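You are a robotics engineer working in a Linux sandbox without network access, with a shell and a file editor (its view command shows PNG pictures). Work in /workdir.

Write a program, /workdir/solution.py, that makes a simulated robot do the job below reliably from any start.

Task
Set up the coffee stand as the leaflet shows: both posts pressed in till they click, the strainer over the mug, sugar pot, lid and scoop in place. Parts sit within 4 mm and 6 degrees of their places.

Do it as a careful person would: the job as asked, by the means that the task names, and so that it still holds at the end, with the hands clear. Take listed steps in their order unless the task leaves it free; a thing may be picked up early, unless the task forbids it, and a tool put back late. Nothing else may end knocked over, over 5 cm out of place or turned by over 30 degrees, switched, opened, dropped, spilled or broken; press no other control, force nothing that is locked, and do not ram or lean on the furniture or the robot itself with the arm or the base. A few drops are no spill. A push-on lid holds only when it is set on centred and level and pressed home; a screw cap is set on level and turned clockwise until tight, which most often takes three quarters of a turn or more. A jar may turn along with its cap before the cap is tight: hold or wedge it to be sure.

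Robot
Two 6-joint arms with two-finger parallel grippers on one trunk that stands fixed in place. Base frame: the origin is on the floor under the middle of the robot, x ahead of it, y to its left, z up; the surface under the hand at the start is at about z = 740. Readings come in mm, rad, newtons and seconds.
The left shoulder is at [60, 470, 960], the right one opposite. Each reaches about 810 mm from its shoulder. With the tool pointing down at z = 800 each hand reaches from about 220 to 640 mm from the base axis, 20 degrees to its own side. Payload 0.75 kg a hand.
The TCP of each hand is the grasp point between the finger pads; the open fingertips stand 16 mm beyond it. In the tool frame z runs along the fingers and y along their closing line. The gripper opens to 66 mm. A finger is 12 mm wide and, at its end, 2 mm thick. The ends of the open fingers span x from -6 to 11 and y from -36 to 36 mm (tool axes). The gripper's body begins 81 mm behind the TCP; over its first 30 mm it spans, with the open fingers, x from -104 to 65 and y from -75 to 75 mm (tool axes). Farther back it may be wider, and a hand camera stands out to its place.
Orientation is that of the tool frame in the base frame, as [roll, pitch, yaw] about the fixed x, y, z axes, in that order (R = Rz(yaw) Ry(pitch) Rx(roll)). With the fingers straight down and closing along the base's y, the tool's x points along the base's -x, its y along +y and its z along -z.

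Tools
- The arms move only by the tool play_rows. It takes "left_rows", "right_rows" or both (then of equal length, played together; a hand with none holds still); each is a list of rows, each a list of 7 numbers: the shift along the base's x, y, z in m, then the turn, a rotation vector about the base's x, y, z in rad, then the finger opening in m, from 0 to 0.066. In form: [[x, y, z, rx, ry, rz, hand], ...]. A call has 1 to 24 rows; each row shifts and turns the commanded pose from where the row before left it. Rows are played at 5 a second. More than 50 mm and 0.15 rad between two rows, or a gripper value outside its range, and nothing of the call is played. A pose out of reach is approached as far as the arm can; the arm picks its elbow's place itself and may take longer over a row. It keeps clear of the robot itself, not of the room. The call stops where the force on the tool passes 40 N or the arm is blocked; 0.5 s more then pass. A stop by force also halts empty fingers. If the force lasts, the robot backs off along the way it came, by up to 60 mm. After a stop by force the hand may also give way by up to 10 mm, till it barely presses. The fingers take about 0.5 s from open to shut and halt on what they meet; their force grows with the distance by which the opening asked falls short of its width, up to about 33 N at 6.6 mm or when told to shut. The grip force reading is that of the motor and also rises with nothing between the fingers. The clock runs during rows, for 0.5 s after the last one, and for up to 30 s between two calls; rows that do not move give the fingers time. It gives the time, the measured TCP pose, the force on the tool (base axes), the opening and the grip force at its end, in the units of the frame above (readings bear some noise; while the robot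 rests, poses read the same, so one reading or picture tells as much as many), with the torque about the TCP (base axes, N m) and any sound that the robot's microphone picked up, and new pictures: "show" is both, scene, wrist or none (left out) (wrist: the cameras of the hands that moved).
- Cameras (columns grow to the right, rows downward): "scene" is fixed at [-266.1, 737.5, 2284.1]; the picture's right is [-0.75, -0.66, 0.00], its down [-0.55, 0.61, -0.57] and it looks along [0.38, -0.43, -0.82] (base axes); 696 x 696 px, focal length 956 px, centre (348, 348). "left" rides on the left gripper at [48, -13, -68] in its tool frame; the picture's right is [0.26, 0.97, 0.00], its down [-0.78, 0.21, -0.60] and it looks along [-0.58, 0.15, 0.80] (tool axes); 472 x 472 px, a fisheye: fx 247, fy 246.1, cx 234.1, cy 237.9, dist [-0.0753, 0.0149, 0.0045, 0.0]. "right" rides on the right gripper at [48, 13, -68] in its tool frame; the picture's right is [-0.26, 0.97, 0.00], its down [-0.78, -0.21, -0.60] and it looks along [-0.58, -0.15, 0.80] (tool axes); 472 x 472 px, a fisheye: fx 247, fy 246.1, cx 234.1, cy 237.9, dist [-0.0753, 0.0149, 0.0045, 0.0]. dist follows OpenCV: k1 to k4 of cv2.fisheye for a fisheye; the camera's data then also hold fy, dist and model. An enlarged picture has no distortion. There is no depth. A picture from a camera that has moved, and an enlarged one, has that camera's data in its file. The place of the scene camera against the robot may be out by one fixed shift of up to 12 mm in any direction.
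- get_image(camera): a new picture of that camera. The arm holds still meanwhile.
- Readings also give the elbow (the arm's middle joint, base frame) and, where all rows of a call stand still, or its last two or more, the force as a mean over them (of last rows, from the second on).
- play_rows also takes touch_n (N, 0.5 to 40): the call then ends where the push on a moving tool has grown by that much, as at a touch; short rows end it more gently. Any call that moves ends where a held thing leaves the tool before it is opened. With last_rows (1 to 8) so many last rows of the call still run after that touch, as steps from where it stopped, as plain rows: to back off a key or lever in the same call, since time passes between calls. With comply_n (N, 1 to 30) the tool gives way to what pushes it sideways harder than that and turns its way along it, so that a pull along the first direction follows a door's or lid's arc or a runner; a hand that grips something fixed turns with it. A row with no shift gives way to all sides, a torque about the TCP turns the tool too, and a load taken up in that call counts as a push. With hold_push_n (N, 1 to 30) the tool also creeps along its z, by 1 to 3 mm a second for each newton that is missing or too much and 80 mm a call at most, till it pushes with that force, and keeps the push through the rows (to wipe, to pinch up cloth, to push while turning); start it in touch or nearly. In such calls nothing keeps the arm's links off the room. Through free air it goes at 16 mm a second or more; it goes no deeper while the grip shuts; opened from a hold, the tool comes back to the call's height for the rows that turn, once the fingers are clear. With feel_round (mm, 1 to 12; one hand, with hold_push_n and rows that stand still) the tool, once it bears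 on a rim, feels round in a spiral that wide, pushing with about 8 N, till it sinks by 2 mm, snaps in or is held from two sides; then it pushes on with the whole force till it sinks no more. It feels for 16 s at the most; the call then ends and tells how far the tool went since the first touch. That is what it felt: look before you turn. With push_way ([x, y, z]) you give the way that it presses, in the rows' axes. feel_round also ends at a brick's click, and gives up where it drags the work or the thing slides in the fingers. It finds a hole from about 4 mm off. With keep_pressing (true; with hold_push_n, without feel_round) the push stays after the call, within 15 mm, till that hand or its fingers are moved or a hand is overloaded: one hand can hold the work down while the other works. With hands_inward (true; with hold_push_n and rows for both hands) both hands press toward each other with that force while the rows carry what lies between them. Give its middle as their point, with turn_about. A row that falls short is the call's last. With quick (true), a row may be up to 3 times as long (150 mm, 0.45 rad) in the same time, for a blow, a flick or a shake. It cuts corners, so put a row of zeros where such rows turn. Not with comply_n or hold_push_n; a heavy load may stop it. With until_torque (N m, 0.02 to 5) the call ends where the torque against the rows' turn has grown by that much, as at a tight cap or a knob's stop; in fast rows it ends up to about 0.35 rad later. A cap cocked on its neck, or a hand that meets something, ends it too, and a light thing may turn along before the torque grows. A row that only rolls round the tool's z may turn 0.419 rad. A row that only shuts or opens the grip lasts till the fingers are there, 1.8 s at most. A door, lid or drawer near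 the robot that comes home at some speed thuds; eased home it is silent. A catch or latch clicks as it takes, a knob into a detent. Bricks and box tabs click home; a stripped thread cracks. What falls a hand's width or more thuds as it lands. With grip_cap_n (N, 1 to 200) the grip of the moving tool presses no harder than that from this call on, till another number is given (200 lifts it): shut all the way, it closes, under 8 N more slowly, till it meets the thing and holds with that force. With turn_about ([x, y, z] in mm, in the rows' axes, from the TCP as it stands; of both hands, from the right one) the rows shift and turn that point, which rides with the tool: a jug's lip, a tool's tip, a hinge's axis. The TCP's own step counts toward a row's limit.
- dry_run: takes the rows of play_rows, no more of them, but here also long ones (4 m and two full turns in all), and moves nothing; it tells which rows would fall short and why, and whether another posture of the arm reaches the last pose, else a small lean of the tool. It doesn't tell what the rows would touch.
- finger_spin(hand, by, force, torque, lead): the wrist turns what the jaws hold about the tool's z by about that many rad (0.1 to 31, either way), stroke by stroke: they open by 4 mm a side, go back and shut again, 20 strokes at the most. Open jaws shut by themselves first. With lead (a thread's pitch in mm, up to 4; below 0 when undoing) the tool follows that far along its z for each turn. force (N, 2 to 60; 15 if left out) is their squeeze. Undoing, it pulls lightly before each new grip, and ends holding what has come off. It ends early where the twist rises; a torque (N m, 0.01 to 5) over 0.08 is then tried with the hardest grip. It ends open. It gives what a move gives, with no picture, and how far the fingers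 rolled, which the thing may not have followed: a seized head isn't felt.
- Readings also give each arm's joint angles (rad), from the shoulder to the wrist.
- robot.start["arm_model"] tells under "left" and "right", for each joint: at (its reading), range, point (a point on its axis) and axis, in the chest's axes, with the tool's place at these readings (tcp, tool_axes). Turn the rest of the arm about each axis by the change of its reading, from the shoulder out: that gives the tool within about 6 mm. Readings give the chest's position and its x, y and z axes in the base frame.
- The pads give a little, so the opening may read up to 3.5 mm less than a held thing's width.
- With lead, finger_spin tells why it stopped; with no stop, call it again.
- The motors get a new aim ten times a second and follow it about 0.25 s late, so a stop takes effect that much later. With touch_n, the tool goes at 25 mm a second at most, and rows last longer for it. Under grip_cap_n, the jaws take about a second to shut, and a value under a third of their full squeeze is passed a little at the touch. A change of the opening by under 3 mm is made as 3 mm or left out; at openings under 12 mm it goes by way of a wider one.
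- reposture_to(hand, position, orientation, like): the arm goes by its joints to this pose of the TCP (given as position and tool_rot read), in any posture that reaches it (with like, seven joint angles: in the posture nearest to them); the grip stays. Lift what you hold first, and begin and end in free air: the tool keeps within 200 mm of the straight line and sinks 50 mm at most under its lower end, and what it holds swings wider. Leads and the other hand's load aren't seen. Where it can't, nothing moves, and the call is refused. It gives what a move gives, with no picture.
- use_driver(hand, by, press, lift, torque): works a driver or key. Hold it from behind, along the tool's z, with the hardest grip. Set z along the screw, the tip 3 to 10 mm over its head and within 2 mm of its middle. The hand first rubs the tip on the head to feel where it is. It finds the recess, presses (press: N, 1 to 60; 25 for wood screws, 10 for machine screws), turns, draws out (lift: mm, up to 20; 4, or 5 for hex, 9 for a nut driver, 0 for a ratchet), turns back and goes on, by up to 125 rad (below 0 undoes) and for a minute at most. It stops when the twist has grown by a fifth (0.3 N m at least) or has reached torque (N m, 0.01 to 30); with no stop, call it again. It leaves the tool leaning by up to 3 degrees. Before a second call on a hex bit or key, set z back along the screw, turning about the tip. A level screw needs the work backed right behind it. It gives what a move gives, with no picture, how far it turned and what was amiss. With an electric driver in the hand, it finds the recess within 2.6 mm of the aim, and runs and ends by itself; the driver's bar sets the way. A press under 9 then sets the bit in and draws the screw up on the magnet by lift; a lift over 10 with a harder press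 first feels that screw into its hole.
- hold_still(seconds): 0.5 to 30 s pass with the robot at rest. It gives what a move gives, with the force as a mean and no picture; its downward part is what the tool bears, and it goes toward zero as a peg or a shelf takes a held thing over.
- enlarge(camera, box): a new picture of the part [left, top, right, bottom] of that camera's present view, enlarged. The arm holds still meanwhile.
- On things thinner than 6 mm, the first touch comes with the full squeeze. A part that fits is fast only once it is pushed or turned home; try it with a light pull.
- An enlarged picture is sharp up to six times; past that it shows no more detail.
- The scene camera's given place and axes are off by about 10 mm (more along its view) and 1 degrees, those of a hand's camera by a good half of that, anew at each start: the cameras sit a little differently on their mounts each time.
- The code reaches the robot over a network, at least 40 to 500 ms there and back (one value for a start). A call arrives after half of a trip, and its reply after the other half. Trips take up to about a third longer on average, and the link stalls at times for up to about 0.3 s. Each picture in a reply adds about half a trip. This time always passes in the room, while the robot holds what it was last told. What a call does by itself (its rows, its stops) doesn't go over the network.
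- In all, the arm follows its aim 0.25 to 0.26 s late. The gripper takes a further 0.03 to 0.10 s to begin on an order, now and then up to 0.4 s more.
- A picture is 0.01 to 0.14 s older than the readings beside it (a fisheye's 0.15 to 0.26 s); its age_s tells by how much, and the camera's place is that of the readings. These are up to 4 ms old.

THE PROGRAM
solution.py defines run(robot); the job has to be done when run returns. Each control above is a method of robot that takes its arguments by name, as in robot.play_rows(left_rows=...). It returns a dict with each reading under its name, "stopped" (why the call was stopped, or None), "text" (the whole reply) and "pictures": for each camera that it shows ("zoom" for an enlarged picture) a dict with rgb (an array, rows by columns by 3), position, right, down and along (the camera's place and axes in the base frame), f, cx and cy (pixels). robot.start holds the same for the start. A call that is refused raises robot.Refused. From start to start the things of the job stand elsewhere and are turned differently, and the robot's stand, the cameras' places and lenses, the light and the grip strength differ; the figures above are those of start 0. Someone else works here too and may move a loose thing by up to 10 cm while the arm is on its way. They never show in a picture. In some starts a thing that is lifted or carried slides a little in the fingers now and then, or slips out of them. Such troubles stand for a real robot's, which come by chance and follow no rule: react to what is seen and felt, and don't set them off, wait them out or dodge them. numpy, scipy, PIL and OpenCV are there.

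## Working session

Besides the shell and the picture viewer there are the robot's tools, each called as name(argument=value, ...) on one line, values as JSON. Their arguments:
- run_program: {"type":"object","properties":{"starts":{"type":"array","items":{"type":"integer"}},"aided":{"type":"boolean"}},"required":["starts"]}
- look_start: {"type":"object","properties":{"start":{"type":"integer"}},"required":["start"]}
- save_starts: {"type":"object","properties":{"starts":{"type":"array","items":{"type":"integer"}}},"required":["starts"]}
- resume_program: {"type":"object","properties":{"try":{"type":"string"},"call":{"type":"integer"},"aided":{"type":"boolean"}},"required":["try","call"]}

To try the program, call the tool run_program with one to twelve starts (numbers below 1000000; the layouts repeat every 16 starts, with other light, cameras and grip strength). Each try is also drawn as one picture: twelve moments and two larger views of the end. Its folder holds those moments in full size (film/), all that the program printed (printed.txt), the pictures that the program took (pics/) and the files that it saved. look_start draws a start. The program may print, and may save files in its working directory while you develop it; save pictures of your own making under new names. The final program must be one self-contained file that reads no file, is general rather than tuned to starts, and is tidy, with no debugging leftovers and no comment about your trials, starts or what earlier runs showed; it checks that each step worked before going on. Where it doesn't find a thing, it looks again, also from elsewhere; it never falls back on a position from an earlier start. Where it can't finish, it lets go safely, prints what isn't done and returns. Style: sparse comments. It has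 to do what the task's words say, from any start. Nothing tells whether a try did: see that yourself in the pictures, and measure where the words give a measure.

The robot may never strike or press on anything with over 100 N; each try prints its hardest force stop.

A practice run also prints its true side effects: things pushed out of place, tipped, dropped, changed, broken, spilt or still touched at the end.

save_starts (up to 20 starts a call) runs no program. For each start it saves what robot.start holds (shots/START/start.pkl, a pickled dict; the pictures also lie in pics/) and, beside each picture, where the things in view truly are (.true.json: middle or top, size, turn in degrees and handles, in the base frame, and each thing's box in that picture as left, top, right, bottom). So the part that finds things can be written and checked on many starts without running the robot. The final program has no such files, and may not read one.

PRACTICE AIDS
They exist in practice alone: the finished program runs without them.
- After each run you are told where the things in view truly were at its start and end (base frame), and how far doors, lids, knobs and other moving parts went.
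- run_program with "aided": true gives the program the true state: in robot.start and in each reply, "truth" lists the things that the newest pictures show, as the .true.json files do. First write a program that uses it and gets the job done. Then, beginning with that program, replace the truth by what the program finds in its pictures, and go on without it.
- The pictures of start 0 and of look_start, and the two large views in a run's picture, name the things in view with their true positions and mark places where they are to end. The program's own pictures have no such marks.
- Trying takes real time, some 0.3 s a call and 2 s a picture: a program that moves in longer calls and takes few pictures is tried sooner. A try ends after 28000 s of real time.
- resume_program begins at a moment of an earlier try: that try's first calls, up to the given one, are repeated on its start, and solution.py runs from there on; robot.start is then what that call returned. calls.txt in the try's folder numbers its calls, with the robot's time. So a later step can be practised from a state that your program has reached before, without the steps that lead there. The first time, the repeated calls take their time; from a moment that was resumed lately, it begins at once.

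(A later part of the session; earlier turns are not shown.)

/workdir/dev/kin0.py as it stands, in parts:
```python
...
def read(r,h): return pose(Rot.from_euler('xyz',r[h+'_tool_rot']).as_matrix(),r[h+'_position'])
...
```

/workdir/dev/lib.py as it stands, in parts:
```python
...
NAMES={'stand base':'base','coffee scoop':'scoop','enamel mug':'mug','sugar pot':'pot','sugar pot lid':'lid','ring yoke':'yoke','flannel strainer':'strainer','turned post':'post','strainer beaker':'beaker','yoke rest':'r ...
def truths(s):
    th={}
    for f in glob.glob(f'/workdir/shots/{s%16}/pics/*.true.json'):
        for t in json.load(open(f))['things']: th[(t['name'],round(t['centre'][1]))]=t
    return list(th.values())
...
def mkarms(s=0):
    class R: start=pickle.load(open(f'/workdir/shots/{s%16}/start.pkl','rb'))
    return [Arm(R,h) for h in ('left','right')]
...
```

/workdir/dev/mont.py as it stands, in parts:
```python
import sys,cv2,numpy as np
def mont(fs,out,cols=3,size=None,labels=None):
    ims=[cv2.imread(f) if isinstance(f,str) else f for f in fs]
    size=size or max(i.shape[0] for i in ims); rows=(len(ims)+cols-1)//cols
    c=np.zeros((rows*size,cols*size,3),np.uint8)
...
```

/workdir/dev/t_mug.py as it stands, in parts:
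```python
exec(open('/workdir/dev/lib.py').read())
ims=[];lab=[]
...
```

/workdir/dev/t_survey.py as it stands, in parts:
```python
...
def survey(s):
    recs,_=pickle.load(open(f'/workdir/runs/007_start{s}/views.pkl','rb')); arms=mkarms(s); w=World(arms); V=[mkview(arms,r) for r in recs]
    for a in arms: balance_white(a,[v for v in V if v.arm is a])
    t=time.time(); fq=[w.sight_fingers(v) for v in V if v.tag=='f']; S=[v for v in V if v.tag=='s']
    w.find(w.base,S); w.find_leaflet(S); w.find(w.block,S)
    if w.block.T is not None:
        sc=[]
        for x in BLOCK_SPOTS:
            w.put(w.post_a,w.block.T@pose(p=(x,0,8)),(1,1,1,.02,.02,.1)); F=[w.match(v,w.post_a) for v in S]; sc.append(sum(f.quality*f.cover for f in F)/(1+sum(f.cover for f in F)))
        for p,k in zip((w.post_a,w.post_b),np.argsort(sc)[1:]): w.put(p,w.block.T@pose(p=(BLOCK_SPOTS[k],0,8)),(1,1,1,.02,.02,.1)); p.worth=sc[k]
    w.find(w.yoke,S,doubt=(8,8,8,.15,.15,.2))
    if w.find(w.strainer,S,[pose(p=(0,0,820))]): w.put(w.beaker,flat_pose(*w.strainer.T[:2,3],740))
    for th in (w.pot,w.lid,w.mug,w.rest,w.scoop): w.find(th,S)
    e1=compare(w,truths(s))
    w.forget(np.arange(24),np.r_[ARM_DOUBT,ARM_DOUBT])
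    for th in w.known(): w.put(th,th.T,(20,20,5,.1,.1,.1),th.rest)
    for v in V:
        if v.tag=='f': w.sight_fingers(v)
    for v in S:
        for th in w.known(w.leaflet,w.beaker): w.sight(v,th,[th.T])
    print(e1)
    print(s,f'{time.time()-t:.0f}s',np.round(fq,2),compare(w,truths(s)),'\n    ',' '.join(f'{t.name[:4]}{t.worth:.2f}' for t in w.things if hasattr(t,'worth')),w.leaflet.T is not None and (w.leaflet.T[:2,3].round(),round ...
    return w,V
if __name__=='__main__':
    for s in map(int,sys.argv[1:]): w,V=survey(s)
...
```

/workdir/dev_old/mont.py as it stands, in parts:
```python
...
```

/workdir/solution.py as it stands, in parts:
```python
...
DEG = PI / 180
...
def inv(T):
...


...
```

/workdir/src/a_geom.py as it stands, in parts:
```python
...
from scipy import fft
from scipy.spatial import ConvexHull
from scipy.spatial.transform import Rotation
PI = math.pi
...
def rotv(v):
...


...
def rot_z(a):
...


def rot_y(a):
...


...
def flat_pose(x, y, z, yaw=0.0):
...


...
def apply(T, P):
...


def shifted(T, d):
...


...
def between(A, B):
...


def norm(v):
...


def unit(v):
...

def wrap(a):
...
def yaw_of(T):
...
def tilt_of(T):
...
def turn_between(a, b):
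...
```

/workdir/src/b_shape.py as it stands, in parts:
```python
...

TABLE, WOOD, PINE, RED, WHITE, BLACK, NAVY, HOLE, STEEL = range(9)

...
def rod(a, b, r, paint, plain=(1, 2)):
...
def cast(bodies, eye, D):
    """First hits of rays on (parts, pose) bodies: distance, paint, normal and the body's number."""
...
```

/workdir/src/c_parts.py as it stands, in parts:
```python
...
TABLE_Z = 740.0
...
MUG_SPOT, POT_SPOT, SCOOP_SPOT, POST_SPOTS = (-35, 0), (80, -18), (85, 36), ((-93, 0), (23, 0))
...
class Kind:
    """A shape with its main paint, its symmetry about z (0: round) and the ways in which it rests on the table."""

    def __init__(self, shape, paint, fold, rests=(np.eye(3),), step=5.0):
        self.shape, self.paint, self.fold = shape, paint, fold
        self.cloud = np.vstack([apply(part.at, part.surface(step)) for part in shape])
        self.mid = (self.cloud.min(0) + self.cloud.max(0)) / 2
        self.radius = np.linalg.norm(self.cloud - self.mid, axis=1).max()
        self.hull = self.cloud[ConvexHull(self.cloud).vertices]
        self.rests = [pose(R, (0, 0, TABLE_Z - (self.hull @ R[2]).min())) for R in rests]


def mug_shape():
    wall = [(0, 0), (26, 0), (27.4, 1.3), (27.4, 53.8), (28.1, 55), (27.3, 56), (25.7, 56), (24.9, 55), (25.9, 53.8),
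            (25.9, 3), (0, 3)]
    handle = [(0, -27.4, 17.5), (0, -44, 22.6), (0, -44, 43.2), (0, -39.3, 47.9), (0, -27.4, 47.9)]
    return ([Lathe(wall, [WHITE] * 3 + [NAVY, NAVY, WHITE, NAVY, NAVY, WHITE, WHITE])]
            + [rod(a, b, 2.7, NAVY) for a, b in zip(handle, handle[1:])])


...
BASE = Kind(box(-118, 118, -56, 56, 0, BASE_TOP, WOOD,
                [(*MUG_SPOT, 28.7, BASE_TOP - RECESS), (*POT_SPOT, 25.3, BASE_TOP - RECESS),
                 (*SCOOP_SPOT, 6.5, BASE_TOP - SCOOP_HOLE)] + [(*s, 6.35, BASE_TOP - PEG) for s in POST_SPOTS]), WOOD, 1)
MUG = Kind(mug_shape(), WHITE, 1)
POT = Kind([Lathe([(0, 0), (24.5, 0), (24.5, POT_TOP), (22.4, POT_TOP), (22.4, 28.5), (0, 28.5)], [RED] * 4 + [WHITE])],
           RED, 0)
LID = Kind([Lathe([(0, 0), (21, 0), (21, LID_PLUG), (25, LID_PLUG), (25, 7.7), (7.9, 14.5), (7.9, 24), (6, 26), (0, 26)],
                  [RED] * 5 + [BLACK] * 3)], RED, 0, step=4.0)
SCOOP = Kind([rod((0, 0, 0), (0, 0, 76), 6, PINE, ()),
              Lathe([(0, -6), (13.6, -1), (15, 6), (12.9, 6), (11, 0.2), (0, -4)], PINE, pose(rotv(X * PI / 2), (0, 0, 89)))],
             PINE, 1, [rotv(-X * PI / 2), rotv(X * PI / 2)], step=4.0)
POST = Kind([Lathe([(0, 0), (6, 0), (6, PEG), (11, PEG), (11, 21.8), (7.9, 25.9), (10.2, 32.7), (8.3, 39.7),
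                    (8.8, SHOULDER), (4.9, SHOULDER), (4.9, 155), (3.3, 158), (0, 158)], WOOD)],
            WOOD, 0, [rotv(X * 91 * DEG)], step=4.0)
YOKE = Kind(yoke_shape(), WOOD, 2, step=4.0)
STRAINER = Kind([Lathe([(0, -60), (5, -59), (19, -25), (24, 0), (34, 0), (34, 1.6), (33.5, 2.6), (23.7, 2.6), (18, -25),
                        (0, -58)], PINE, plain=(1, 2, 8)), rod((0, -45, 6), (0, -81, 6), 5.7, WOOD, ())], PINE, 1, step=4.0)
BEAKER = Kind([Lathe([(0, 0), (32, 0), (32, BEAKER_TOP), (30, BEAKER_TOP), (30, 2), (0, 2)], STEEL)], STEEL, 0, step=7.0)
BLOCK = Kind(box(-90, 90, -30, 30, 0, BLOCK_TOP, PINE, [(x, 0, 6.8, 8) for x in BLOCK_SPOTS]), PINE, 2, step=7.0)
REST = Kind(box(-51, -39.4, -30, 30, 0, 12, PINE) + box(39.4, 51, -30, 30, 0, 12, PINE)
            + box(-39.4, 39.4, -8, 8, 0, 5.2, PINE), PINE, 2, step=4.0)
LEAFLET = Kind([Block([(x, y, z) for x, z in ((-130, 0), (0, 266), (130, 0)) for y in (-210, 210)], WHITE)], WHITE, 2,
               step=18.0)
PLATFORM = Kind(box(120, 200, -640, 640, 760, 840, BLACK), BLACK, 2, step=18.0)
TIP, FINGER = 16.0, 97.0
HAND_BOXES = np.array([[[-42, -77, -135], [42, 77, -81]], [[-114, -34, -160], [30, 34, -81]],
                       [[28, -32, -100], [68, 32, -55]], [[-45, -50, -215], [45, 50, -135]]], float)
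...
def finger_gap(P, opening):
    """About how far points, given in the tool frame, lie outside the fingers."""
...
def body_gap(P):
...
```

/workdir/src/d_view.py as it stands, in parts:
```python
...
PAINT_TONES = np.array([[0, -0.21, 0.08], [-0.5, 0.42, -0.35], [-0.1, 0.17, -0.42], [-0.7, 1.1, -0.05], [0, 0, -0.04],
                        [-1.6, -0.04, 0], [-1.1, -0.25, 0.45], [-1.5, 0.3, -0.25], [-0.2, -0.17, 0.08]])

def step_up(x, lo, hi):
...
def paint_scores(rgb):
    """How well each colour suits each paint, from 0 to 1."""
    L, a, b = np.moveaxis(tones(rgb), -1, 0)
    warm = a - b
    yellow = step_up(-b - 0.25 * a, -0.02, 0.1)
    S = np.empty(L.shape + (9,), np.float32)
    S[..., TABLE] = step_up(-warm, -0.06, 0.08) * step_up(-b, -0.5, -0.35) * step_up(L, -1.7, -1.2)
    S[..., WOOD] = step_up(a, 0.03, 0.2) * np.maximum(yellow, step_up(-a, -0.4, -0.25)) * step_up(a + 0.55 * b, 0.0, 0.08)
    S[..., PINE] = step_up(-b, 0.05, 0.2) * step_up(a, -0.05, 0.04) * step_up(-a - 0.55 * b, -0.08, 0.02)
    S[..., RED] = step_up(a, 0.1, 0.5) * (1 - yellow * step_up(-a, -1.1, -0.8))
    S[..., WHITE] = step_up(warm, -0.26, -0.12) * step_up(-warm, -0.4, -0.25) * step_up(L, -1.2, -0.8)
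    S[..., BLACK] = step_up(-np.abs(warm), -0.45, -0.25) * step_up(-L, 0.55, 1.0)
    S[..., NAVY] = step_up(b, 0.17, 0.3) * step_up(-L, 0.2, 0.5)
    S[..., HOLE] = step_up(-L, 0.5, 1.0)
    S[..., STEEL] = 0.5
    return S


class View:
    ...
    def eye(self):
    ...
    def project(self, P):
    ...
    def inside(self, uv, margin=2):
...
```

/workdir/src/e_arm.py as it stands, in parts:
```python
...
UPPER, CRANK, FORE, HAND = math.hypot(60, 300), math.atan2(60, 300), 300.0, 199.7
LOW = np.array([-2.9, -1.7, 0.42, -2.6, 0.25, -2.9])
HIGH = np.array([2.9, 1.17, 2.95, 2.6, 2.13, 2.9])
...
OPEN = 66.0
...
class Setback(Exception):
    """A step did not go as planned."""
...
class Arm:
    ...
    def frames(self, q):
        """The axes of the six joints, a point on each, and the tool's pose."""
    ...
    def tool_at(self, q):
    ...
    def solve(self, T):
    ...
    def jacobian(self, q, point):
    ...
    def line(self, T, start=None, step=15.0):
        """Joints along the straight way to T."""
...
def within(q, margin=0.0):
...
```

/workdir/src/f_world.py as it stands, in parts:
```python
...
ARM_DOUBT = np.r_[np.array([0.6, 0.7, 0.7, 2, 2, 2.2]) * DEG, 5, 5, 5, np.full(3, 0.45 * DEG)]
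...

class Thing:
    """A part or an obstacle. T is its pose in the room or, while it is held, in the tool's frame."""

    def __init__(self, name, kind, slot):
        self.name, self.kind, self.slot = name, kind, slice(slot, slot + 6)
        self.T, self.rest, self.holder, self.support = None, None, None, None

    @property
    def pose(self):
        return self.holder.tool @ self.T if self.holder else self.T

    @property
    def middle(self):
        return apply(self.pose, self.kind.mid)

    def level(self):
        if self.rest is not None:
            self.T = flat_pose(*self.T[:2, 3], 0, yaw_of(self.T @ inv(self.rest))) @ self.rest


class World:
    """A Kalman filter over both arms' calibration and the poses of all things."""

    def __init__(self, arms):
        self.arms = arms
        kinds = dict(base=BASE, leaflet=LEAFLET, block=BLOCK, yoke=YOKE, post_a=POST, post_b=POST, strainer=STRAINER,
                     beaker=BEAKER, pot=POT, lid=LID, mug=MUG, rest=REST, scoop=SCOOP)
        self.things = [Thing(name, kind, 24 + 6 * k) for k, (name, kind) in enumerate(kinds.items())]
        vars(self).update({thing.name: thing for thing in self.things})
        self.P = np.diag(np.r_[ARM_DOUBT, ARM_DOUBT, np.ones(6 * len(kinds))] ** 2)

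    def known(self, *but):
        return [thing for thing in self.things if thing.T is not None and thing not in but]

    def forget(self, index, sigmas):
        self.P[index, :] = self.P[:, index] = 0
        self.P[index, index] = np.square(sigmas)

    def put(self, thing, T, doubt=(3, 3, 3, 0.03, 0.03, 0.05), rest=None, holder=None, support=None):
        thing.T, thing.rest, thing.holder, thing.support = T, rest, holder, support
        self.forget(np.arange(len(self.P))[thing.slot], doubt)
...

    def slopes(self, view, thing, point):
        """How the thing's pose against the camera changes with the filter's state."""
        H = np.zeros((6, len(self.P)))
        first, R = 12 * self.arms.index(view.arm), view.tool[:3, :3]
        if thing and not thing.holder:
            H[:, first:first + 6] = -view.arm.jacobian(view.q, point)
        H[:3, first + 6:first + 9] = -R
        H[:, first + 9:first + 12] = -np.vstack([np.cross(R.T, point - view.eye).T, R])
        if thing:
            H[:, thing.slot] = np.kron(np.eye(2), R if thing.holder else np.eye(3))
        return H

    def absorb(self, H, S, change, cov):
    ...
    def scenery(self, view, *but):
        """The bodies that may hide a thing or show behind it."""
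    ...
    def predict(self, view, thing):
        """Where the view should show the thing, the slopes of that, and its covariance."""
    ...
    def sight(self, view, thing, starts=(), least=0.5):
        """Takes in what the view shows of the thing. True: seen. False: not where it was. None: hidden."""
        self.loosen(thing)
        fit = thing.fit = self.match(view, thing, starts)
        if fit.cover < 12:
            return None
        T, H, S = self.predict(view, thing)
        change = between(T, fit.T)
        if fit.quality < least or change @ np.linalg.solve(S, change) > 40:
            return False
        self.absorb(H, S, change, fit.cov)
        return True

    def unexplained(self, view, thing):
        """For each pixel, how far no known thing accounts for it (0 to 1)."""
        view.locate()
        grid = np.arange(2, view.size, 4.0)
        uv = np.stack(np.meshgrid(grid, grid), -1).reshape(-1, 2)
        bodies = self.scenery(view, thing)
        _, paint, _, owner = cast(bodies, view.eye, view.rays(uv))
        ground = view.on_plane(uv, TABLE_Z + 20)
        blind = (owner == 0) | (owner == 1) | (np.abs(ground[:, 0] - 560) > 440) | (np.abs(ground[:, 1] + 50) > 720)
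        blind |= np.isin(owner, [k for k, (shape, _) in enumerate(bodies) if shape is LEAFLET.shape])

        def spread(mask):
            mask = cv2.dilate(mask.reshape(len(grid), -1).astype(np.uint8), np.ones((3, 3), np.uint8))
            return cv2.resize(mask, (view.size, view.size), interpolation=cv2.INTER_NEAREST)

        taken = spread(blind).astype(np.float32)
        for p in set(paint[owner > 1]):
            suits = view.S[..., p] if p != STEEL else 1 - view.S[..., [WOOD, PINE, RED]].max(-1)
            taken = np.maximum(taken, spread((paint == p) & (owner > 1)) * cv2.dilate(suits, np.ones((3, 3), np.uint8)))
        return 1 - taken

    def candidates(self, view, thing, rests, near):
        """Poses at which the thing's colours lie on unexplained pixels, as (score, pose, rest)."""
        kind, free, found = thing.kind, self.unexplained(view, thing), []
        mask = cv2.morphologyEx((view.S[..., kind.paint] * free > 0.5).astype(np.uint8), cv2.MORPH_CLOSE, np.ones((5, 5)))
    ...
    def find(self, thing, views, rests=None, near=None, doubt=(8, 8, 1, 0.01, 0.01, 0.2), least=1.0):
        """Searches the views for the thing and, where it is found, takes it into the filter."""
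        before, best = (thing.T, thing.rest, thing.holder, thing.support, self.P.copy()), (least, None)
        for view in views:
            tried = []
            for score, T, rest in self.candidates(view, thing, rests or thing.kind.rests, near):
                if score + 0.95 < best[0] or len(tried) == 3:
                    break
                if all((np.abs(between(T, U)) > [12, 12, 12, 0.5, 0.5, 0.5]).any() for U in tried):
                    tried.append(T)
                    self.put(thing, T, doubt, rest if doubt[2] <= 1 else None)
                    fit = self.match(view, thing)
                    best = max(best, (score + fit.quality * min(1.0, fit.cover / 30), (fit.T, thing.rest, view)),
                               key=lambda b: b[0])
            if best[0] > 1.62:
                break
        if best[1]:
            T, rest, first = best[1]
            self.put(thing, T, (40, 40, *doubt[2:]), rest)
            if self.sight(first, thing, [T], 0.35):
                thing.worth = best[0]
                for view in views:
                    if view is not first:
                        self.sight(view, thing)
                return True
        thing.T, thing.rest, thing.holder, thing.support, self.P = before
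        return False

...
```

View /tmp/a.png

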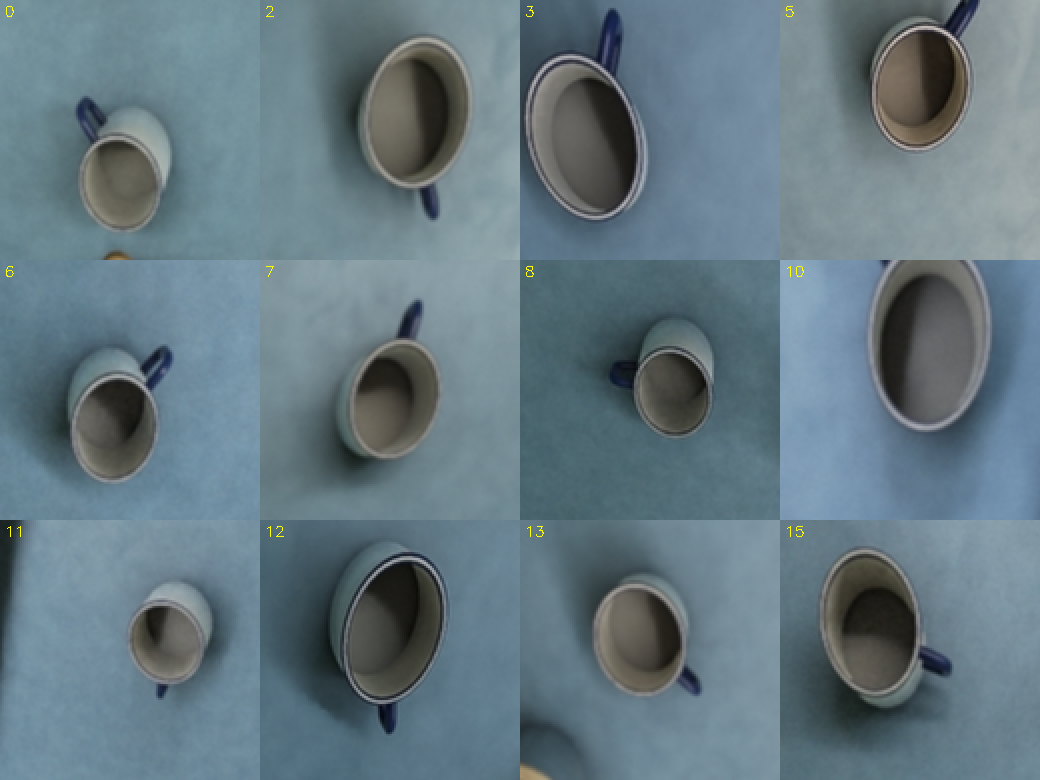

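```bash
cd /workdir; python3 - <<'E'
def sub(p,a,b):
    s=open(p).read(); assert a in s,(p,a); open(p,'w').write(s.replace(a,b))
sub('src/b_shape.py','TABLE, WOOD, PINE, RED, WHITE, BLACK, NAVY, HOLE, STEEL = range(9)','TABLE, WOOD, PINE, RED, WHITE, BLACK, NAVY, HOLE, STEEL, SHADE = range(10)')
sub('src/c_parts.py','[WHITE] * 3 + [NAVY, NAVY, WHITE, NAVY, NAVY, WHITE, WHITE]','[WHITE] * 3 + [NAVY, NAVY, WHITE, NAVY, NAVY, SHADE, SHADE]')
sub('src/d_view.py','[-0.2, -0.17, 0.08]])','[-0.2, -0.17, 0.08], [-0.4, 0.08, -0.12]])')
sub('src/d_view.py','L.shape + (9,)','L.shape + (10,)')
sub('src/d_view.py','    S[..., STEEL] = 0.5\n','    S[..., STEEL] = 0.5\n    S[..., SHADE] = step_up(warm, -0.2, -0.08) * step_up(-warm, -0.6, -0.4)\n')
sub('src/c_parts.py','''    def __init__(self, shape, paint, fold, rests=(np.eye(3),), step=5.0):
        self.shape, self.paint, self.fold = shape, paint, fold
''','''    def __init__(self, shape, paint, fold, rests=(np.eye(3),), step=5.0, handle=False):
        self.shape, self.paint, self.fold, self.handle = shape, paint, fold, shape[1:] if handle else []
''')
sub('src/c_parts.py','MUG = Kind(mug_shape(), WHITE, 1)','MUG = Kind(mug_shape(), SHADE, 1, handle=True)')
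sub('src/c_parts.py','''rod((0, -45, 6), (0, -81, 6), 5.7, WOOD, ())], PINE, 1, step=4.0)''','''rod((0, -45, 6), (0, -81, 6), 5.7, WOOD, ())],
                PINE, 1, step=4.0, handle=True)''')
p='src/f_world.py'; s=open(p).read()
a=s.index('class Thing:'); b=s.index('    def slopes(self, view, thing, point):')
s=s[:a]+'''class Thing:
    """A part or an obstacle. T is its pose in the room or, while it is held, in the tool's frame."""

    def __init__(self, name, kind, slot):
        self.name, self.kind, self.slot = name, kind, slice(slot, slot + 6)
        self.T, self.rest, self.holder = None, None, None
        self.support, self.seat = None, None

    @property
    def pose(self):
        return self.holder.tool @ self.T if self.holder else self.T

    @property
    def middle(self):
        return apply(self.pose, self.kind.mid)

    @property
    def cloud(self):
        return apply(self.pose, self.kind.cloud)

    def level(self):
        """Lays it on its rest, which fixes its height and tilt."""
        if self.rest is not None:
            self.T = flat_pose(*self.T[:2, 3], 0, yaw_of(self.T @ inv(self.rest))) @ self.rest


class World:
    """A Kalman filter over both arms' calibration and the poses of all things."""

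    def __init__(self, arms):
        self.arms = arms
        kinds = dict(base=BASE, leaflet=LEAFLET, block=BLOCK, beaker=BEAKER, rest=REST, mug=MUG, pot=POT, lid=LID,
                     scoop=SCOOP, post_a=POST, post_b=POST, yoke=YOKE, strainer=STRAINER)
        self.things = [Thing(name, kind, 24 + 6 * k) for k, (name, kind) in enumerate(kinds.items())]
        vars(self).update({thing.name: thing for thing in self.things})
        self.P = np.diag(np.r_[ARM_DOUBT, ARM_DOUBT, np.ones(6 * len(kinds))] ** 2)

    def known(self, *but):
        return [thing for thing in self.things if thing.T is not None and thing not in but]

    def tie(self, index, H, sigmas):
        """Makes these states follow H times the others, give or take sigmas."""
        rows = H @ self.P
        own = rows @ H.T + np.diag(np.square(sigmas))
        self.P[index], self.P[:, index] = rows, rows.T
        self.P[index, index] = own

    def put(self, thing, T, doubt=(3, 3, 3, 0.03, 0.03, 0.05), rest=None, holder=None, support=None, by=None):
        """Sets a pose anew; the doubt counts against its support, or against the arm by which it is known."""
        thing.T, thing.rest, thing.holder, thing.support = T, rest, holder, support
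        thing.seat = inv(support.T) @ T if support else None
        H = np.zeros((6, len(self.P)))
        if support:
            H[:, support.slot] = np.eye(6)
            H[:3, support.slot][:, 3:] = np.cross(np.eye(3), T[:3, 3] - support.T[:3, 3]).T
        elif by:
            first = 12 * self.arms.index(by)
            H[:, first:first + 6] = by.jacobian(by.q, T[:3, 3])
        self.tie(thing.slot, H, doubt)

    def loosen(self, thing, by=(0.4, 0.4, 0.4, 0.004, 0.004, 0.004)):
        """Leaves room for the arm's own small errors, which change from one posture to the next."""
        if thing.support:
            self.put(thing, thing.support.T @ thing.seat, (1, 1, 0.5, 0.01, 0.01, 0.03), thing.rest, support=thing.support)
        self.P[thing.slot, thing.slot] += np.diag(np.square(by))
        if thing.rest is not None:
            thing.level()
            self.tie(slice(thing.slot.start + 2, thing.slot.start + 5), np.zeros((3, len(self.P))), [0.7, 0.004, 0.004])

    def drift(self, arm):
        first = 12 * self.arms.index(arm)
        self.P[first:first + 6, first:first + 6] += np.diag(np.square([0.001, 0.0015, 0.0015, 0.002, 0.002, 0.002]))

    def reseat(self):
        for thing in self.known():
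            if thing.support and thing.support.T is not None:
                thing.T = thing.support.pose @ thing.seat

'''+s[b:]
s=s.replace('''        self.absorb(H, S, change, fit.cov)
        return True
''','''        self.absorb(H, S, change, fit.cov)
        if thing.support:
            thing.seat = inv(thing.support.T) @ thing.T
        self.reseat()
        return True

    def aim_handle(self, thing, views):
        """Turns a round thing so that its handle lies where the views show it, and tells how plain that is."""
        yaws = wrap(np.arange(72) * 5 * DEG)
        spine = np.vstack([apply(part.at, np.outer([0.4, 1, 1.6], part.mid)) for part in thing.kind.handle])
        spine = np.vstack([spine @ rot_z(yaw).T for yaw in yaws])
        score = np.zeros(len(yaws))
        for view in views:
            T = self.predict(view, thing)[0]
            P = apply(T, spine)
            uv, far = view.project(P), np.linalg.norm(P - view.eye, axis=1)
            clear = cast([(thing.kind.shape[:1], T)] + self.scenery(view, thing), view.eye, unit(P - view.eye))[0] > far - 2
            value = (view.score(uv, thing.kind.handle[0].paint[0]) - 0.3) * clear * view.inside(uv)
            score += value.reshape(len(yaws), -1).mean(1)
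        score = (2 * score + np.roll(score, 1) + np.roll(score, -1)) / 4
        if score.max() > score[0] + 0.12:
            thing.T = thing.T @ pose(rot_z(yaws[score.argmax()]))
            thing.seat = inv(thing.support.T) @ thing.T if thing.support else None
            axis = np.r_[0, 0, 0, thing.T[:3, 2]]
            self.P[thing.slot, thing.slot] += np.outer(axis, axis) * 0.1 ** 2
        return score.max()
''')
s=s.replace('''        before, best = (thing.T, thing.rest, thing.holder, thing.support, self.P.copy()), (least, None)''','''        before, best = (dict(vars(thing)), self.P.copy()), (least, None)''')
s=s.replace('''        thing.T, thing.rest, thing.holder, thing.support, self.P = before
''','''        vars(thing).update(before[0])
        self.P = before[1]
''')
s=s.replace('''                        self.sight(view, thing)
                return True''','''                        self.sight(view, thing)
                if thing.kind.handle:
                    self.aim_handle(thing, views)
                return True''')
open(p,'w').write(s)
s=open('dev/t_survey.py').read()
a=s.index("    e1=compare"); b=s.index("    print(s,f'")
open('dev/t_survey.py','w').write(s[:a]+s[b:])
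E
export OMP_NUM_THREADS=1 OPENBLAS_NUM_THREADS=1; (python3 dev/t_survey.py 0 2 3 5 6 7 > /tmp/o1 2>&1 &  python3 dev/t_survey.py 8 10 11 12 13 15 > /tmp/o2 2>&1; wait; cat /tmp/o1 /tmp/o2 | grep -o -E '^[0-9]+ [0-9]+s|mug[^ ]* ?[0-9.@!-]*|.*Error.*' | tr '\n' ' ')
```

```text
0 18s mug 3.5 mug1.34  2 16s mug 5.4@-2!! mug1.18  3 17s mug 1.9 mug1.32  5 15s mug 10.3!! mug1.31  6 14s mug 3.4 mug1.28  7 17s mug 10.1@6!! mug1.28  8 16s mug 8.2!! mug1.36  10 15s mug 6.1@-3!! mug1.34  11 14s mug 2.9@-3 mug1.27  12 16s mug 2.6 mug1.41  13 14s mug 4.9 mug1.36  15 15s mug 5.3!! mug1.14  
```

```bash
cd /workdir; sed -i 's/from scipy.spatial import ConvexHull/from scipy.spatial import ConvexHull, cKDTree/' src/a_geom.py; cat > src/g_plan.py <<'E'


# ---------------------------------------------------------------- grips

LEANS = np.arange(-50, 51, 10) * DEG
ALL_LEANS = np.r_[LEANS, np.array([62, 75, 90, 110, 130, -62, -75, -90, -110, -130]) * DEG]
HAND_CORNERS = np.vstack([list(itertools.product(*limits.T)) for limits in HAND_BOXES])


class Grip:
    """The tool's pose in a part's frame, the width there, the opening to come with, and the way back till clear."""

    def __init__(self, G, width, opening, cost=0.0, standoff=30.0):
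        self.G, self.width, self.opening, self.cost, self.standoff = G, width, opening, cost, standoff


def pinches(kind, centre, closing, down, width, depth, cost=0.0, leans=LEANS, spare=9.0):
    """Grips across width whose fingertips reach depth past the centre, the tool leaning about the closing line."""
    grips, opening = [], min(OPEN, width + 2 * spare)
    for lean, flip in itertools.product(leans, (1, -1)):
        y, z = flip * closing, rotv(closing * lean) @ down
        reach = min(TIP, (depth - 5 * abs(math.sin(lean))) / max(math.cos(lean), 1e-3))
        G = pose(np.array([np.cross(y, z), y, z]).T, centre + z * (reach - TIP) - 2 * np.cross(y, z))
        P = apply(inv(G), kind.cloud)
        P = P[kind.cloud[:, 2] > 1.5] if kind is BASE else P
        sweep = np.vstack([P, P + 12 * Z])
        free = kind is BASE or (finger_gap(sweep, opening).min() > min(2.5, spare - 3) and finger_gap(P, width).min() > -1.2)
        if reach > 0 and free and body_gap(P).min() > 8:
            lane = (np.abs(P[:, 0]) < 25) & (np.abs(P[:, 1]) < opening / 2 + 15)
            grips.append(Grip(G, width, opening, cost, max(30.0, TIP + 14 - P[lane, 2].min())))
    return grips


def around(degrees):
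    return rot_z(degrees * DEG)[:, 0]


@functools.lru_cache(None)
def grips_of(kind):
    pinch, sets = functools.partial(pinches, kind), []
    if kind is BASE:
        sets = [pinch((MUG_SPOT[0], side * 42.3, 22), Y, -Z, 28, 3, spare=7) for side in (1, -1)]
        sets += [pinch((POT_SPOT[0], -49.6, 22), Y, -Z, 13, 3, 0.6, spare=7),
                 pinch((111.6, POT_SPOT[1], 22), X, -Z, 13, 3, 0.9, spare=7)]
    elif kind is MUG:
        sets = [pinch(42 * Z, around(a), -Z, 55.5, 15, abs(a) / 150, ALL_LEANS) for a in range(-60, 61, 15)]
    elif kind is POT:
        sets = [pinch(33 * Z, X, -Z, 49, 14, 0, ALL_LEANS)]
    elif kind is LID:
        sets = [pinch(21 * Z, X, -Z, 15.8, 6, 0, ALL_LEANS, 7)]
    elif kind is POST:
        sets = [pinch(z * Z, X, -Z, 17.2, 16, cost, ALL_LEANS) for z, cost in ((116, 0), (132, 0.3))]
        sets += [pinch(z * Z, X, Y, 17.2, 8, 0.8) for z in (80, 115)]
    elif kind is SCOOP:
        sets = [pinch(z * Z, around(a), around(a + 90), 12, 5.2, abs(z - 45) / 60 + abs(wrap(2 * a * DEG)) * 1.5, spare=spare)
                for z in (32, 45, 58) for a, spare in ((0, 7), (180, 7), (15, 5), (-15, 5), (165, 5), (195, 5))]
        sets += [pinch(89 * Z, X, -Z, 30, 12, 0.3, np.arange(-40, 41, 10) * DEG, 8)]
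        sets += [pinch(89 * Z, rot_y(a * DEG)[:, 0], side * Y, 30, 5.2, 1.5 + (side < 0), spare=7)
                 for a in (0, 30, -30, 55, -55) for side in (1, -1)]
    elif kind is YOKE:
        sets = [pinch(33.3 * around(a) + 6 * Z, around(a), -Z, 11.5, 4, 0.2 + abs(a - 90) / 60, spare=8) for a in (90, 65, 115, 50, 130)]
        sets += [pinch((x, 0, 6), Y, -Z, 32, 4, (x - 50) / 50, spare=8) for x in (54, 66)]
        sets += [pinch((51.8, 0, 6), X, -Z, 48.5, 4, 0.3, spare=8)]
    elif kind is STRAINER:
        sets = [pinch((0, -62, 6), rot_y(a * DEG)[:, 0], -rot_y(a * DEG)[:, 2], 11.4, 12, abs(a) / 40, ALL_LEANS, 8)
                for a in (0, 15, -15, 30, -30, 45, -45)]
    return sum(sets, [])


def symmetries(kind):
    count = kind.fold or 24
    return np.array([pose(rot_z(2 * PI * k / count)) for k in range(count)])


# ---------------------------------------------------------------- room to move

def headroom(tools, opening):
    """How high the fingertips and the rest of the hand stay over the table."""
    up, height = tools[..., 2, :3], tools[..., 2, 3] - TABLE_Z
    tips = np.minimum(7.9 * up[..., 0], -2.2 * up[..., 0]) - np.abs(up[..., 1]) * (opening / 2 + 1) + TIP * up[..., 2]
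    return height + tips, height + (up @ HAND_CORNERS.T).min(-1)


def strain(arm, tools):
    """What these tool poses cost the arm; inf where it cannot work."""
    q = arm.solve(tools)
    cost = ((np.maximum(1.05 - q[..., 2], 0) / 0.36) ** 2 + 0.15 * q[..., 3] ** 2 + 1.6 * (1 + tools[..., 2, 2])
            + (np.maximum(0.75 - q[..., 4], 0) / 0.4) ** 2 + (np.maximum(np.abs(q[..., 5]) - 2.2, 0) / 0.6) ** 2
            + (np.maximum(q[..., 4] - 1.85, 0) / 0.3) ** 2)
    return np.where(within(q, np.array([0.1, 0.05, 0.14, 0.2, 0.07, 0.17])), cost, np.inf)


class Room:
    """The obstacles as points."""

    def __init__(self, world, *but):
        self.points = np.vstack([PLATFORM.cloud] + [thing.cloud for thing in world.known(*but) if not thing.holder])
        self.tree = cKDTree(self.points)

    def hand_gap(self, arm, q, opening):
        """The least room left around the fingers and, with an allowance, around the hand and forearm."""
        _, joints, T = arm.frames(q + arm.offsets)
        P = apply(inv(T), self.points[self.tree.query_ball_point(apply(T, -90 * Z), 175)])
        gap = min(40.0, finger_gap(P, opening).min(), body_gap(P).min() - 7) if len(P) else 40.0
        forearm = np.linspace(joints[2], joints[3], 10)
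        return min(gap, self.tree.query(forearm, distance_upper_bound=100)[0].min() - 50)

    def gap(self, arm, q, opening, load=None):
        """The same in travel, where the table and the load count too."""
        T = arm.tool_at(q)
        gap = min(self.hand_gap(arm, q, opening), *headroom(T, opening))
        if load is not None:
            P = apply(T, load)
            gap = min(gap, self.tree.query(P, distance_upper_bound=40)[0].min(), P[:, 2].min() - TABLE_Z)
        return gap


def find_way(world, arm, goal):
    """The lowest free joint path to goal: up, across and down. What is held upright stays so."""
    room, held = Room(world), arm.held
    load = apply(held.T, held.kind.cloud[::len(held.kind.cloud) // 250 + 1]) if held else None
    opening = arm.opening if held else max(arm.opening, arm.grip)
    A, B = arm.tool, arm.tool_at(goal)
    count = math.ceil(max(np.abs(goal - arm.q) * [600, 600, 500, 200, 200, 130]) / 16) + 2
    joints = np.linspace(arm.q, goal, count)
    across = np.array([arm.tool_at(q) for q in joints])
    wrists = across[:, :3, 3] - HAND * across[:, :3, 2]
    upright = held and max(tilt_of(A @ held.T), tilt_of(B @ held.T)) < 0.3
    if upright:
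        ups = np.linspace((A @ held.T)[:3, 2], (B @ held.T)[:3, 2], count)
        across = np.array([pose(turn_between((T @ held.T)[:3, 2], unit(up)) @ T[:3, :3]) for T, up in zip(across, ups)])
    ends = [room.gap(arm, q, opening, load) for q in (arm.q, goal)]
    best = (-np.inf, None)
    for level in (0, 800, 825, 855, 890, 930, 970, 1010, 1060, 1120, 1180):
        heights = np.linspace(max(A[2, 3], level), max(B[2, 3], level), count)
        if level and level < min(A[2, 3], B[2, 3]):
            continue
        up, down = np.arange(A[2, 3], heights[0] - 1, 15), np.arange(B[2, 3], heights[-1] - 1, 15)[::-1]
        k = np.r_[[0] * len(up), np.arange(count), [count - 1] * len(down)].astype(int)
        T, W = across[k], wrists[k] - arm.shoulder
        W[:, 2] = np.r_[up, heights, down] - HAND * T[:, 2, 2] - arm.shoulder[2]
        W[:, :2] *= np.minimum(1, np.sqrt(np.maximum(599 ** 2 - W[:, 2] ** 2, 1)) / np.hypot(W[:, 0], W[:, 1]))[:, None]
        T[:, :3, 3] = arm.shoulder + W + HAND * T[:, :3, 2]
        path = arm.solve(T)
        path[:, 3:] = joints[k, 3:] + wrap(path[:, 3:] - joints[k, 3:])
        path = np.clip(path, np.minimum(LOW, arm.q), np.maximum(HIGH, arm.q))
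        if np.isnan(path).any() or np.abs(np.diff(path, axis=0)).max() > 0.6:
            continue
        gaps = np.array([room.gap(arm, q, opening, load) for q in path])
        first, last = len(up), len(up) + count - 1
        run = np.arange(len(path)) * min(5.0, 0.3 * (norm(B[:3, 3] - A[:3, 3]) + 100 * norm(between(A, B)[3:])) / count)
        need = np.minimum(20, np.minimum(min(gaps[first], 20) + run - run[first], min(gaps[last], 20) + run[last] - run)) - 3
        need[:first + 1], need[last:] = min(ends[0], 9) - 3, min(ends[1], 9) - 3
        spare = (gaps - need).min()
        if spare >= 0:
            return path[1:]
        best = max(best, (spare if gaps[first + 1:last].min(initial=9) > 4 else -np.inf, path[1:]), key=lambda b: b[0])
    if best[0] < -9:
        raise Setback("no free way for the %s arm" % arm.side)
    return best[1]


# ---------------------------------------------------------------- routes

class Spot:
    """A place for a part, given in its support's frame; depth is how far the part sinks into it."""

    def __init__(self, seat, support=None, depth=0.0, toll=0.0):
        self.seat, self.support, self.depth, self.toll = seat, support, depth, toll

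    @property
    def T(self):
        return self.support.T @ self.seat if self.support else self.seat

    @property
    def lift(self):
        return self.depth + (14 if self.depth else 24)

    def turns(self, toll):
        return [Spot(self.seat @ pose(rot_z(a * DEG)), self.support, self.depth, toll) for a in range(15, 360, 15)]


def table_spots(world, thing, room):
    """Free places on the table, at several yaws, where the thing can wait for a new grip."""
    kind = thing.kind
    grid = np.array(list(itertools.product(range(270, 640, 25), range(-330, 440, 25))), float)
    free = cKDTree(room.points[:, :2]).query(grid)[0] - norm(np.ptp(kind.hull @ kind.rests[0][:2, :3].T, axis=0)) / 2.3
    reach = np.array([np.linalg.norm(grid - arm.shoulder[:2], axis=1) for arm in world.arms])
    merit = np.where(free > 18, np.minimum(free, 60), -np.inf)
    places = []
    for far in (reach.max(0), reach.max(0), reach.max(0), np.maximum(reach[0], 430), np.maximum(reach[1], 430)):
        score = merit - 0.5 * far - 0.05 * np.linalg.norm(grid - thing.middle[:2], axis=1)
        if np.isfinite(score.max()):
            places.append(grid[score.argmax()])
            merit[np.linalg.norm(grid - places[-1], axis=1) < 80] = -np.inf
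    spots = []
    for place, rest in itertools.product(places, kind.rests):
        round_ = kind.fold == 0 and tilt_of(rest) < 0.1
        for yaw in [0] if round_ else range(0, 360 // max(1, kind.fold), 30):
            T = flat_pose(*place, 0, yaw * DEG) @ rest
            spots.append(Spot(shifted(T, (place[0], place[1], 0) - apply(T, kind.mid) * [1, 1, 0])))
    return spots


def find_route(world, thing, here, goals, stops, shunned=()):
    """The cheapest chain of carries to a goal, as (cost, arm, grip, tool pose at here, next spot, tool pose there)."""
    kind, room = thing.kind, Room(world, thing)
    grips = list(grips_of(kind))
    if thing.holder:
        grips.append(Grip(inv(thing.T), thing.grip.width, thing.grip.opening, 0, thing.grip.standoff))
    spots = [here] + goals + stops
    tools = np.array([s.T for s in spots])[:, None, None] @ symmetries(kind)[:, None] @ np.array([g.G for g in grips])
    opening, standoff, price = (np.array([getattr(g, key) for g in grips]) for key in ("opening", "standoff", "cost"))
    back, lifted = tools.copy(), tools.copy()
    back[..., :3, 3] -= tools[..., :3, 2] * standoff[:, None]
    lifted[..., 2, 3] += np.array([s.lift for s in spots])[:, None, None]
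    tips, body = headroom(tools, opening)
    fixed = np.where((tips > -0.5) & (body > 11) & (tools[..., 2, 2] < 0.1), price / 2 + 0.06 * np.maximum(22 - body, 0), np.inf)
    cost = np.array([np.maximum.reduce([strain(arm, T) for T in (tools, lifted, back)]) + fixed for arm in world.arms])
    for arm, T in shunned:
        cost[world.arms.index(arm)] += 4 * (np.abs(tools - T) < [[0.2, 0.2, 0.2, 25]] * 4).all((-1, -2))
    checked = np.zeros(cost.shape, bool)
    if thing.holder:
        cost[:, 0], checked[:, 0] = np.inf, True
        cost[world.arms.index(thing.holder), 0, 0, -1] = 0
    least, tolls = cost.min(2), np.array([s.toll for s in spots])
    for _ in range(1500):
        picks = least.copy()
        if thing.holder:
            picks[:, 1:, -1] = np.inf
        values = [np.r_[np.inf, tolls[1:1 + len(goals)], np.full(len(stops), np.inf)]]
        for _ in range(3):
            onward = (least + values[-1][:, None]).min(1, keepdims=True)
            values.append(np.minimum(values[-1], (picks + onward).min((0, 2)) + tolls + 3))
            values[-1][0] = np.inf
        chain, node, total = [], 0, 0.0
        for value in values[::-1]:
            arrive = least + value[:, None]
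            options = picks[:, node] + arrive.min(1)
            a, k = np.unravel_index(options.argmin(), options.shape)
            if not np.isfinite(options[a, k]):
                return None
            total, after = total or options[a, k], arrive[a, :, k].argmin()
            chain += [(a, n, cost[a, n, :, k].argmin(), k) for n in (node, after)]
            node = after
            if node <= len(goals):
                break
        unchecked = [index for index in chain if not checked[index]]
        if not unchecked:
            a, _, _, k = chain[0]
            return total, world.arms[a], grips[k], tools[chain[0][1:]], spots[chain[1][1]], tools[chain[1][1:]]
        for index in unchecked:
            a, n, _, k = index
            arm, T = world.arms[a], tools[index[1:]]
            poses = [T, (T + back[index[1:]]) / 2, back[index[1:]], lifted[index[1:]]]
            gap = min(room.hand_gap(arm, q, opening[k]) for q in arm.solve(np.array(poses)))
            cost[index] += 0.15 * max(12 - gap, 0) if gap > 3 else np.inf
            checked[index], least[a, n, k] = True, cost[a, n, :, k].min()
    return None
E
cat >> dev/lib.py <<'E'
def truth_world(s):
    arms=mkarms(s); w=World(arms); tr={}
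    for t in truths(s): tr.setdefault(NAMES.get(t['name']),[]).append(t)
    def P(t,z=740): return flat_pose(*t['centre'][:2],z,t['yaw']*DEG)
    def at(th,T,mid,c): w.put(th,shifted(T,(np.array(c)-apply(T,mid))*[1,1,0]))
    for n in ('base','pot','lid','rest'):
        if n in tr: w.put(getattr(w,n),P(tr[n][0]))
    t=tr['mug'][0]; at(w.mug,P(t),(0,-10,28),t['centre'])
    t=tr['strainer'][0]; at(w.strainer,P(t,820),(0,-24,-24),t['centre']); w.put(w.beaker,flat_pose(*w.strainer.T[:2,3],740))
    t=tr['yoke'][0]; w.put(w.yoke,P(t,t['centre'][2]-6))
    t=tr['scoop'][0]; at(w.scoop,P(t,0)@SCOOP.rests[0],SCOOP.mid,t['centre'])
    a,b=sorted(tr['post'],key=lambda t:t['centre'][1]); w.put(w.post_a,P(a,748)); w.put(w.post_b,P(b,748))
    d=np.subtract(b['centre'],a['centre']); w.put(w.block,flat_pose(*a['centre'][:2],740,math.atan2(d[1],d[0])))
    w.put(w.leaflet,flat_pose(875,60,740))
    return w
E
cat > dev/t_plan.py <<'E'
exec(open('/workdir/dev/lib.py').read())
t=time.time(); print({n:len(grips_of(k)) for n,k in dict(base=BASE,mug=MUG,pot=POT,lid=LID,post=POST,scoop=SCOOP,yoke=YOKE,strainer=STRAINER).items()},time.time()-t)
def goals(w):
    b=w.base
    return [(w.mug,Spot(flat_pose(*MUG_SPOT,18),b,6)),(w.pot,Spot(flat_pose(*POT_SPOT,18),b,6)),(w.lid,Spot(flat_pose(0,0,40.5),w.pot,5.5)),(w.scoop,Spot(flat_pose(*SCOOP_SPOT,10),b,14)),
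     (w.post_a,Spot(flat_pose(*POST_SPOTS[1],10),b,14)),(w.post_b,Spot(flat_pose(*POST_SPOTS[0],10),b,14)),(w.yoke,Spot(flat_pose(-35,0,154),b,14)),(w.strainer,Spot(flat_pose(0,0,12),w.yoke,60))]
def dry(w,s):
    o=[];t=time.time();tot=0
    for th,g in goals(w):
        if th is w.strainer: g=Spot(inv(w.yoke.T)@w.base.T@flat_pose(-35,0,166),w.yoke,60)
        here=Spot(th.T,None,{'post_a':14,'post_b':14,'strainer':60}.get(th.name,0)); txt=th.name[:4]+':'
        for hop in range(5):
            stops=table_spots(w,th,Room(w,th)) if th not in(w.strainer,w.post_a,w.post_b) else here.turns(0) if th is w.strainer else []
            if th in(w.mug,w.scoop,w.strainer): stops+=g.turns(0)
            r=find_route(w,th,here,[g],stops)
            if not r: txt+='FAIL'; break
            c,arm,grip,A,spot,B=r
            if hop==0: txt+=f'{c:.1f}'; tot+=c
            txt+=f' {arm.side[0].upper()}{math.acos(-A[2,2])/DEG:.0f}'+(f'>{math.acos(-B[2,2])/DEG:.0f}' if abs(A[2,2]-B[2,2])>.02 else '')
            w.put(th,spot.T); here=spot
            if spot is g: break
            txt+='t' if not spot.support else 's'
        w.put(th,g.T); o.append(txt)
    print(s,f'{time.time()-t:.0f}s {tot:.0f}',' | '.join(o),flush=True)
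if __name__=='__main__':
  for s in map(int,sys.argv[1:]): dry(truth_world(s),s)
E
export OMP_NUM_THREADS=1 OPENBLAS_NUM_THREADS=1; (python3 dev/t_plan.py 0 1 2 3 4 5 6 7 > /tmp/o1 2>&1 &  python3 dev/t_plan.py 8 9 10 11 12 13 14 15 > /tmp/o2 2>&1; wait; cat /tmp/o1 /tmp/o2)
```

```text
{'base': 56, 'mug': 310, 'pot': 42, 'lid': 28, 'post': 115, 'scoop': 544, 'yoke': 120, 'strainer': 202} 2.328043222427368
0 2s 10 mug:1.3 L30 | pot:0.5 R30 | lid:0.1 R10 | scoo:8.0 L40>56s R10 | post:0.1 L10 | post:0.1 L10 | yoke:0.1 L0 | stra:0.3 R10
1 2s 2 mug:0.1 R10 | pot:0.3 R20 | lid:1.3 L40 | scoo:FAIL | post:0.0 L10 | post:0.0 L0 | yoke:0.1 L10 | stra:0.1 R10
2 1s 4 mug:1.3 L30 | pot:0.1 R10 | lid:0.1 R10 | scoo:FAIL | post:0.2 L20 | post:0.1 L10 | yoke:0.2 L0 | stra:2.5 R45
3 1s 7 mug:1.1 R30 | pot:0.0 R0 | lid:FAIL | scoo:FAIL | post:0.1 L10 | post:0.2 L20 | yoke:0.4 L10 | stra:5.7 R10t R46
4 1s 11 mug:FAIL | pot:0.5 R30 | lid:0.5 R30 | scoo:3.0 L30>64 | post:0.2 L20 | post:0.9 L40 | yoke:0.6 L20 | stra:5.4 R0t L50
5 1s 7 mug:1.2 L30 | pot:0.2 R20 | lid:0.2 R20 | scoo:FAIL | post:1.9 L50 | post:0.5 L30 | yoke:1.5 L30 | stra:1.4 R42
6 1s 9 mug:1.4 R40 | pot:1.4 L40 | lid:1.2 L40 | scoo:FAIL | post:0.7 L30 | post:0.5 L30 | yoke:1.5 L30 | stra:1.8 R31
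7 1s 10 mug:1.5 R40 | pot:0.3 L20 | lid:1.3 R40 | scoo:FAIL | post:0.0 L10 | post:0.6 L30 | yoke:0.4 L0 | stra:5.7 R40s L40
{'base': 56, 'mug': 310, 'pot': 42, 'lid': 28, 'post': 115, 'scoop': 544, 'yoke': 120, 'strainer': 202} 2.2723820209503174
8 2s 8 mug:0.1 R10 | pot:FAIL | lid:0.1 R10 | scoo:FAIL | post:0.3 L20 | post:2.2 L50 | yoke:0.6 L30 | stra:4.5 R10t R40
9 2s 11 mug:0.7 R20 | pot:0.6 R30 | lid:0.7 R30 | scoo:7.2 L20t R30>60 | post:0.9 L40 | post:0.1 L10 | yoke:0.3 L20 | stra:0.5 R10
10 4s 26 mug:0.2 L10 | pot:0.3 L20 | lid:3.3 R0t L20 | scoo:16.2 L30>64s L48s L20 | post:0.2 L20 | post:0.0 L10 | yoke:0.3 L10 | stra:5.6 R25t L36
11 4s 23 mug:0.0 L0 | pot:5.0 R20t L0 | lid:3.2 R20t L0 | scoo:9.1 L30t R30>60s L0 | post:0.1 L10 | post:0.1 L10 | yoke:0.2 L10 | stra:4.9 R10t L50
12 1s 4 mug:0.2 R10 | pot:0.0 R0 | lid:0.1 R10 | scoo:FAIL | post:0.5 L30 | post:FAIL | yoke:1.2 L30 | stra:1.9 R33
13 1s 13 mug:1.0 L30 | pot:3.3 R10t L20 | lid:3.3 R0t L20 | scoo:FAIL | post:0.2 L20 | post:0.0 L10 | yoke:0.4 L20 | stra:4.4 R30t L25
14 1s 8 mug:2.5 L40 | pot:0.0 L10 | lid:3.1 R0t L10 | scoo:FAIL | post:0.1 L10 | post:0.0 L10 | yoke:0.3 L20 | stra:1.8 R33
15 1s 13 mug:1.4 R30 | pot:0.1 R10 | lid:0.1 R10 | scoo:4.3 L30>64 | post:0.2 L20 | post:0.2 L20 | yoke:0.8 L30 | stra:5.8 R36s L10
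```

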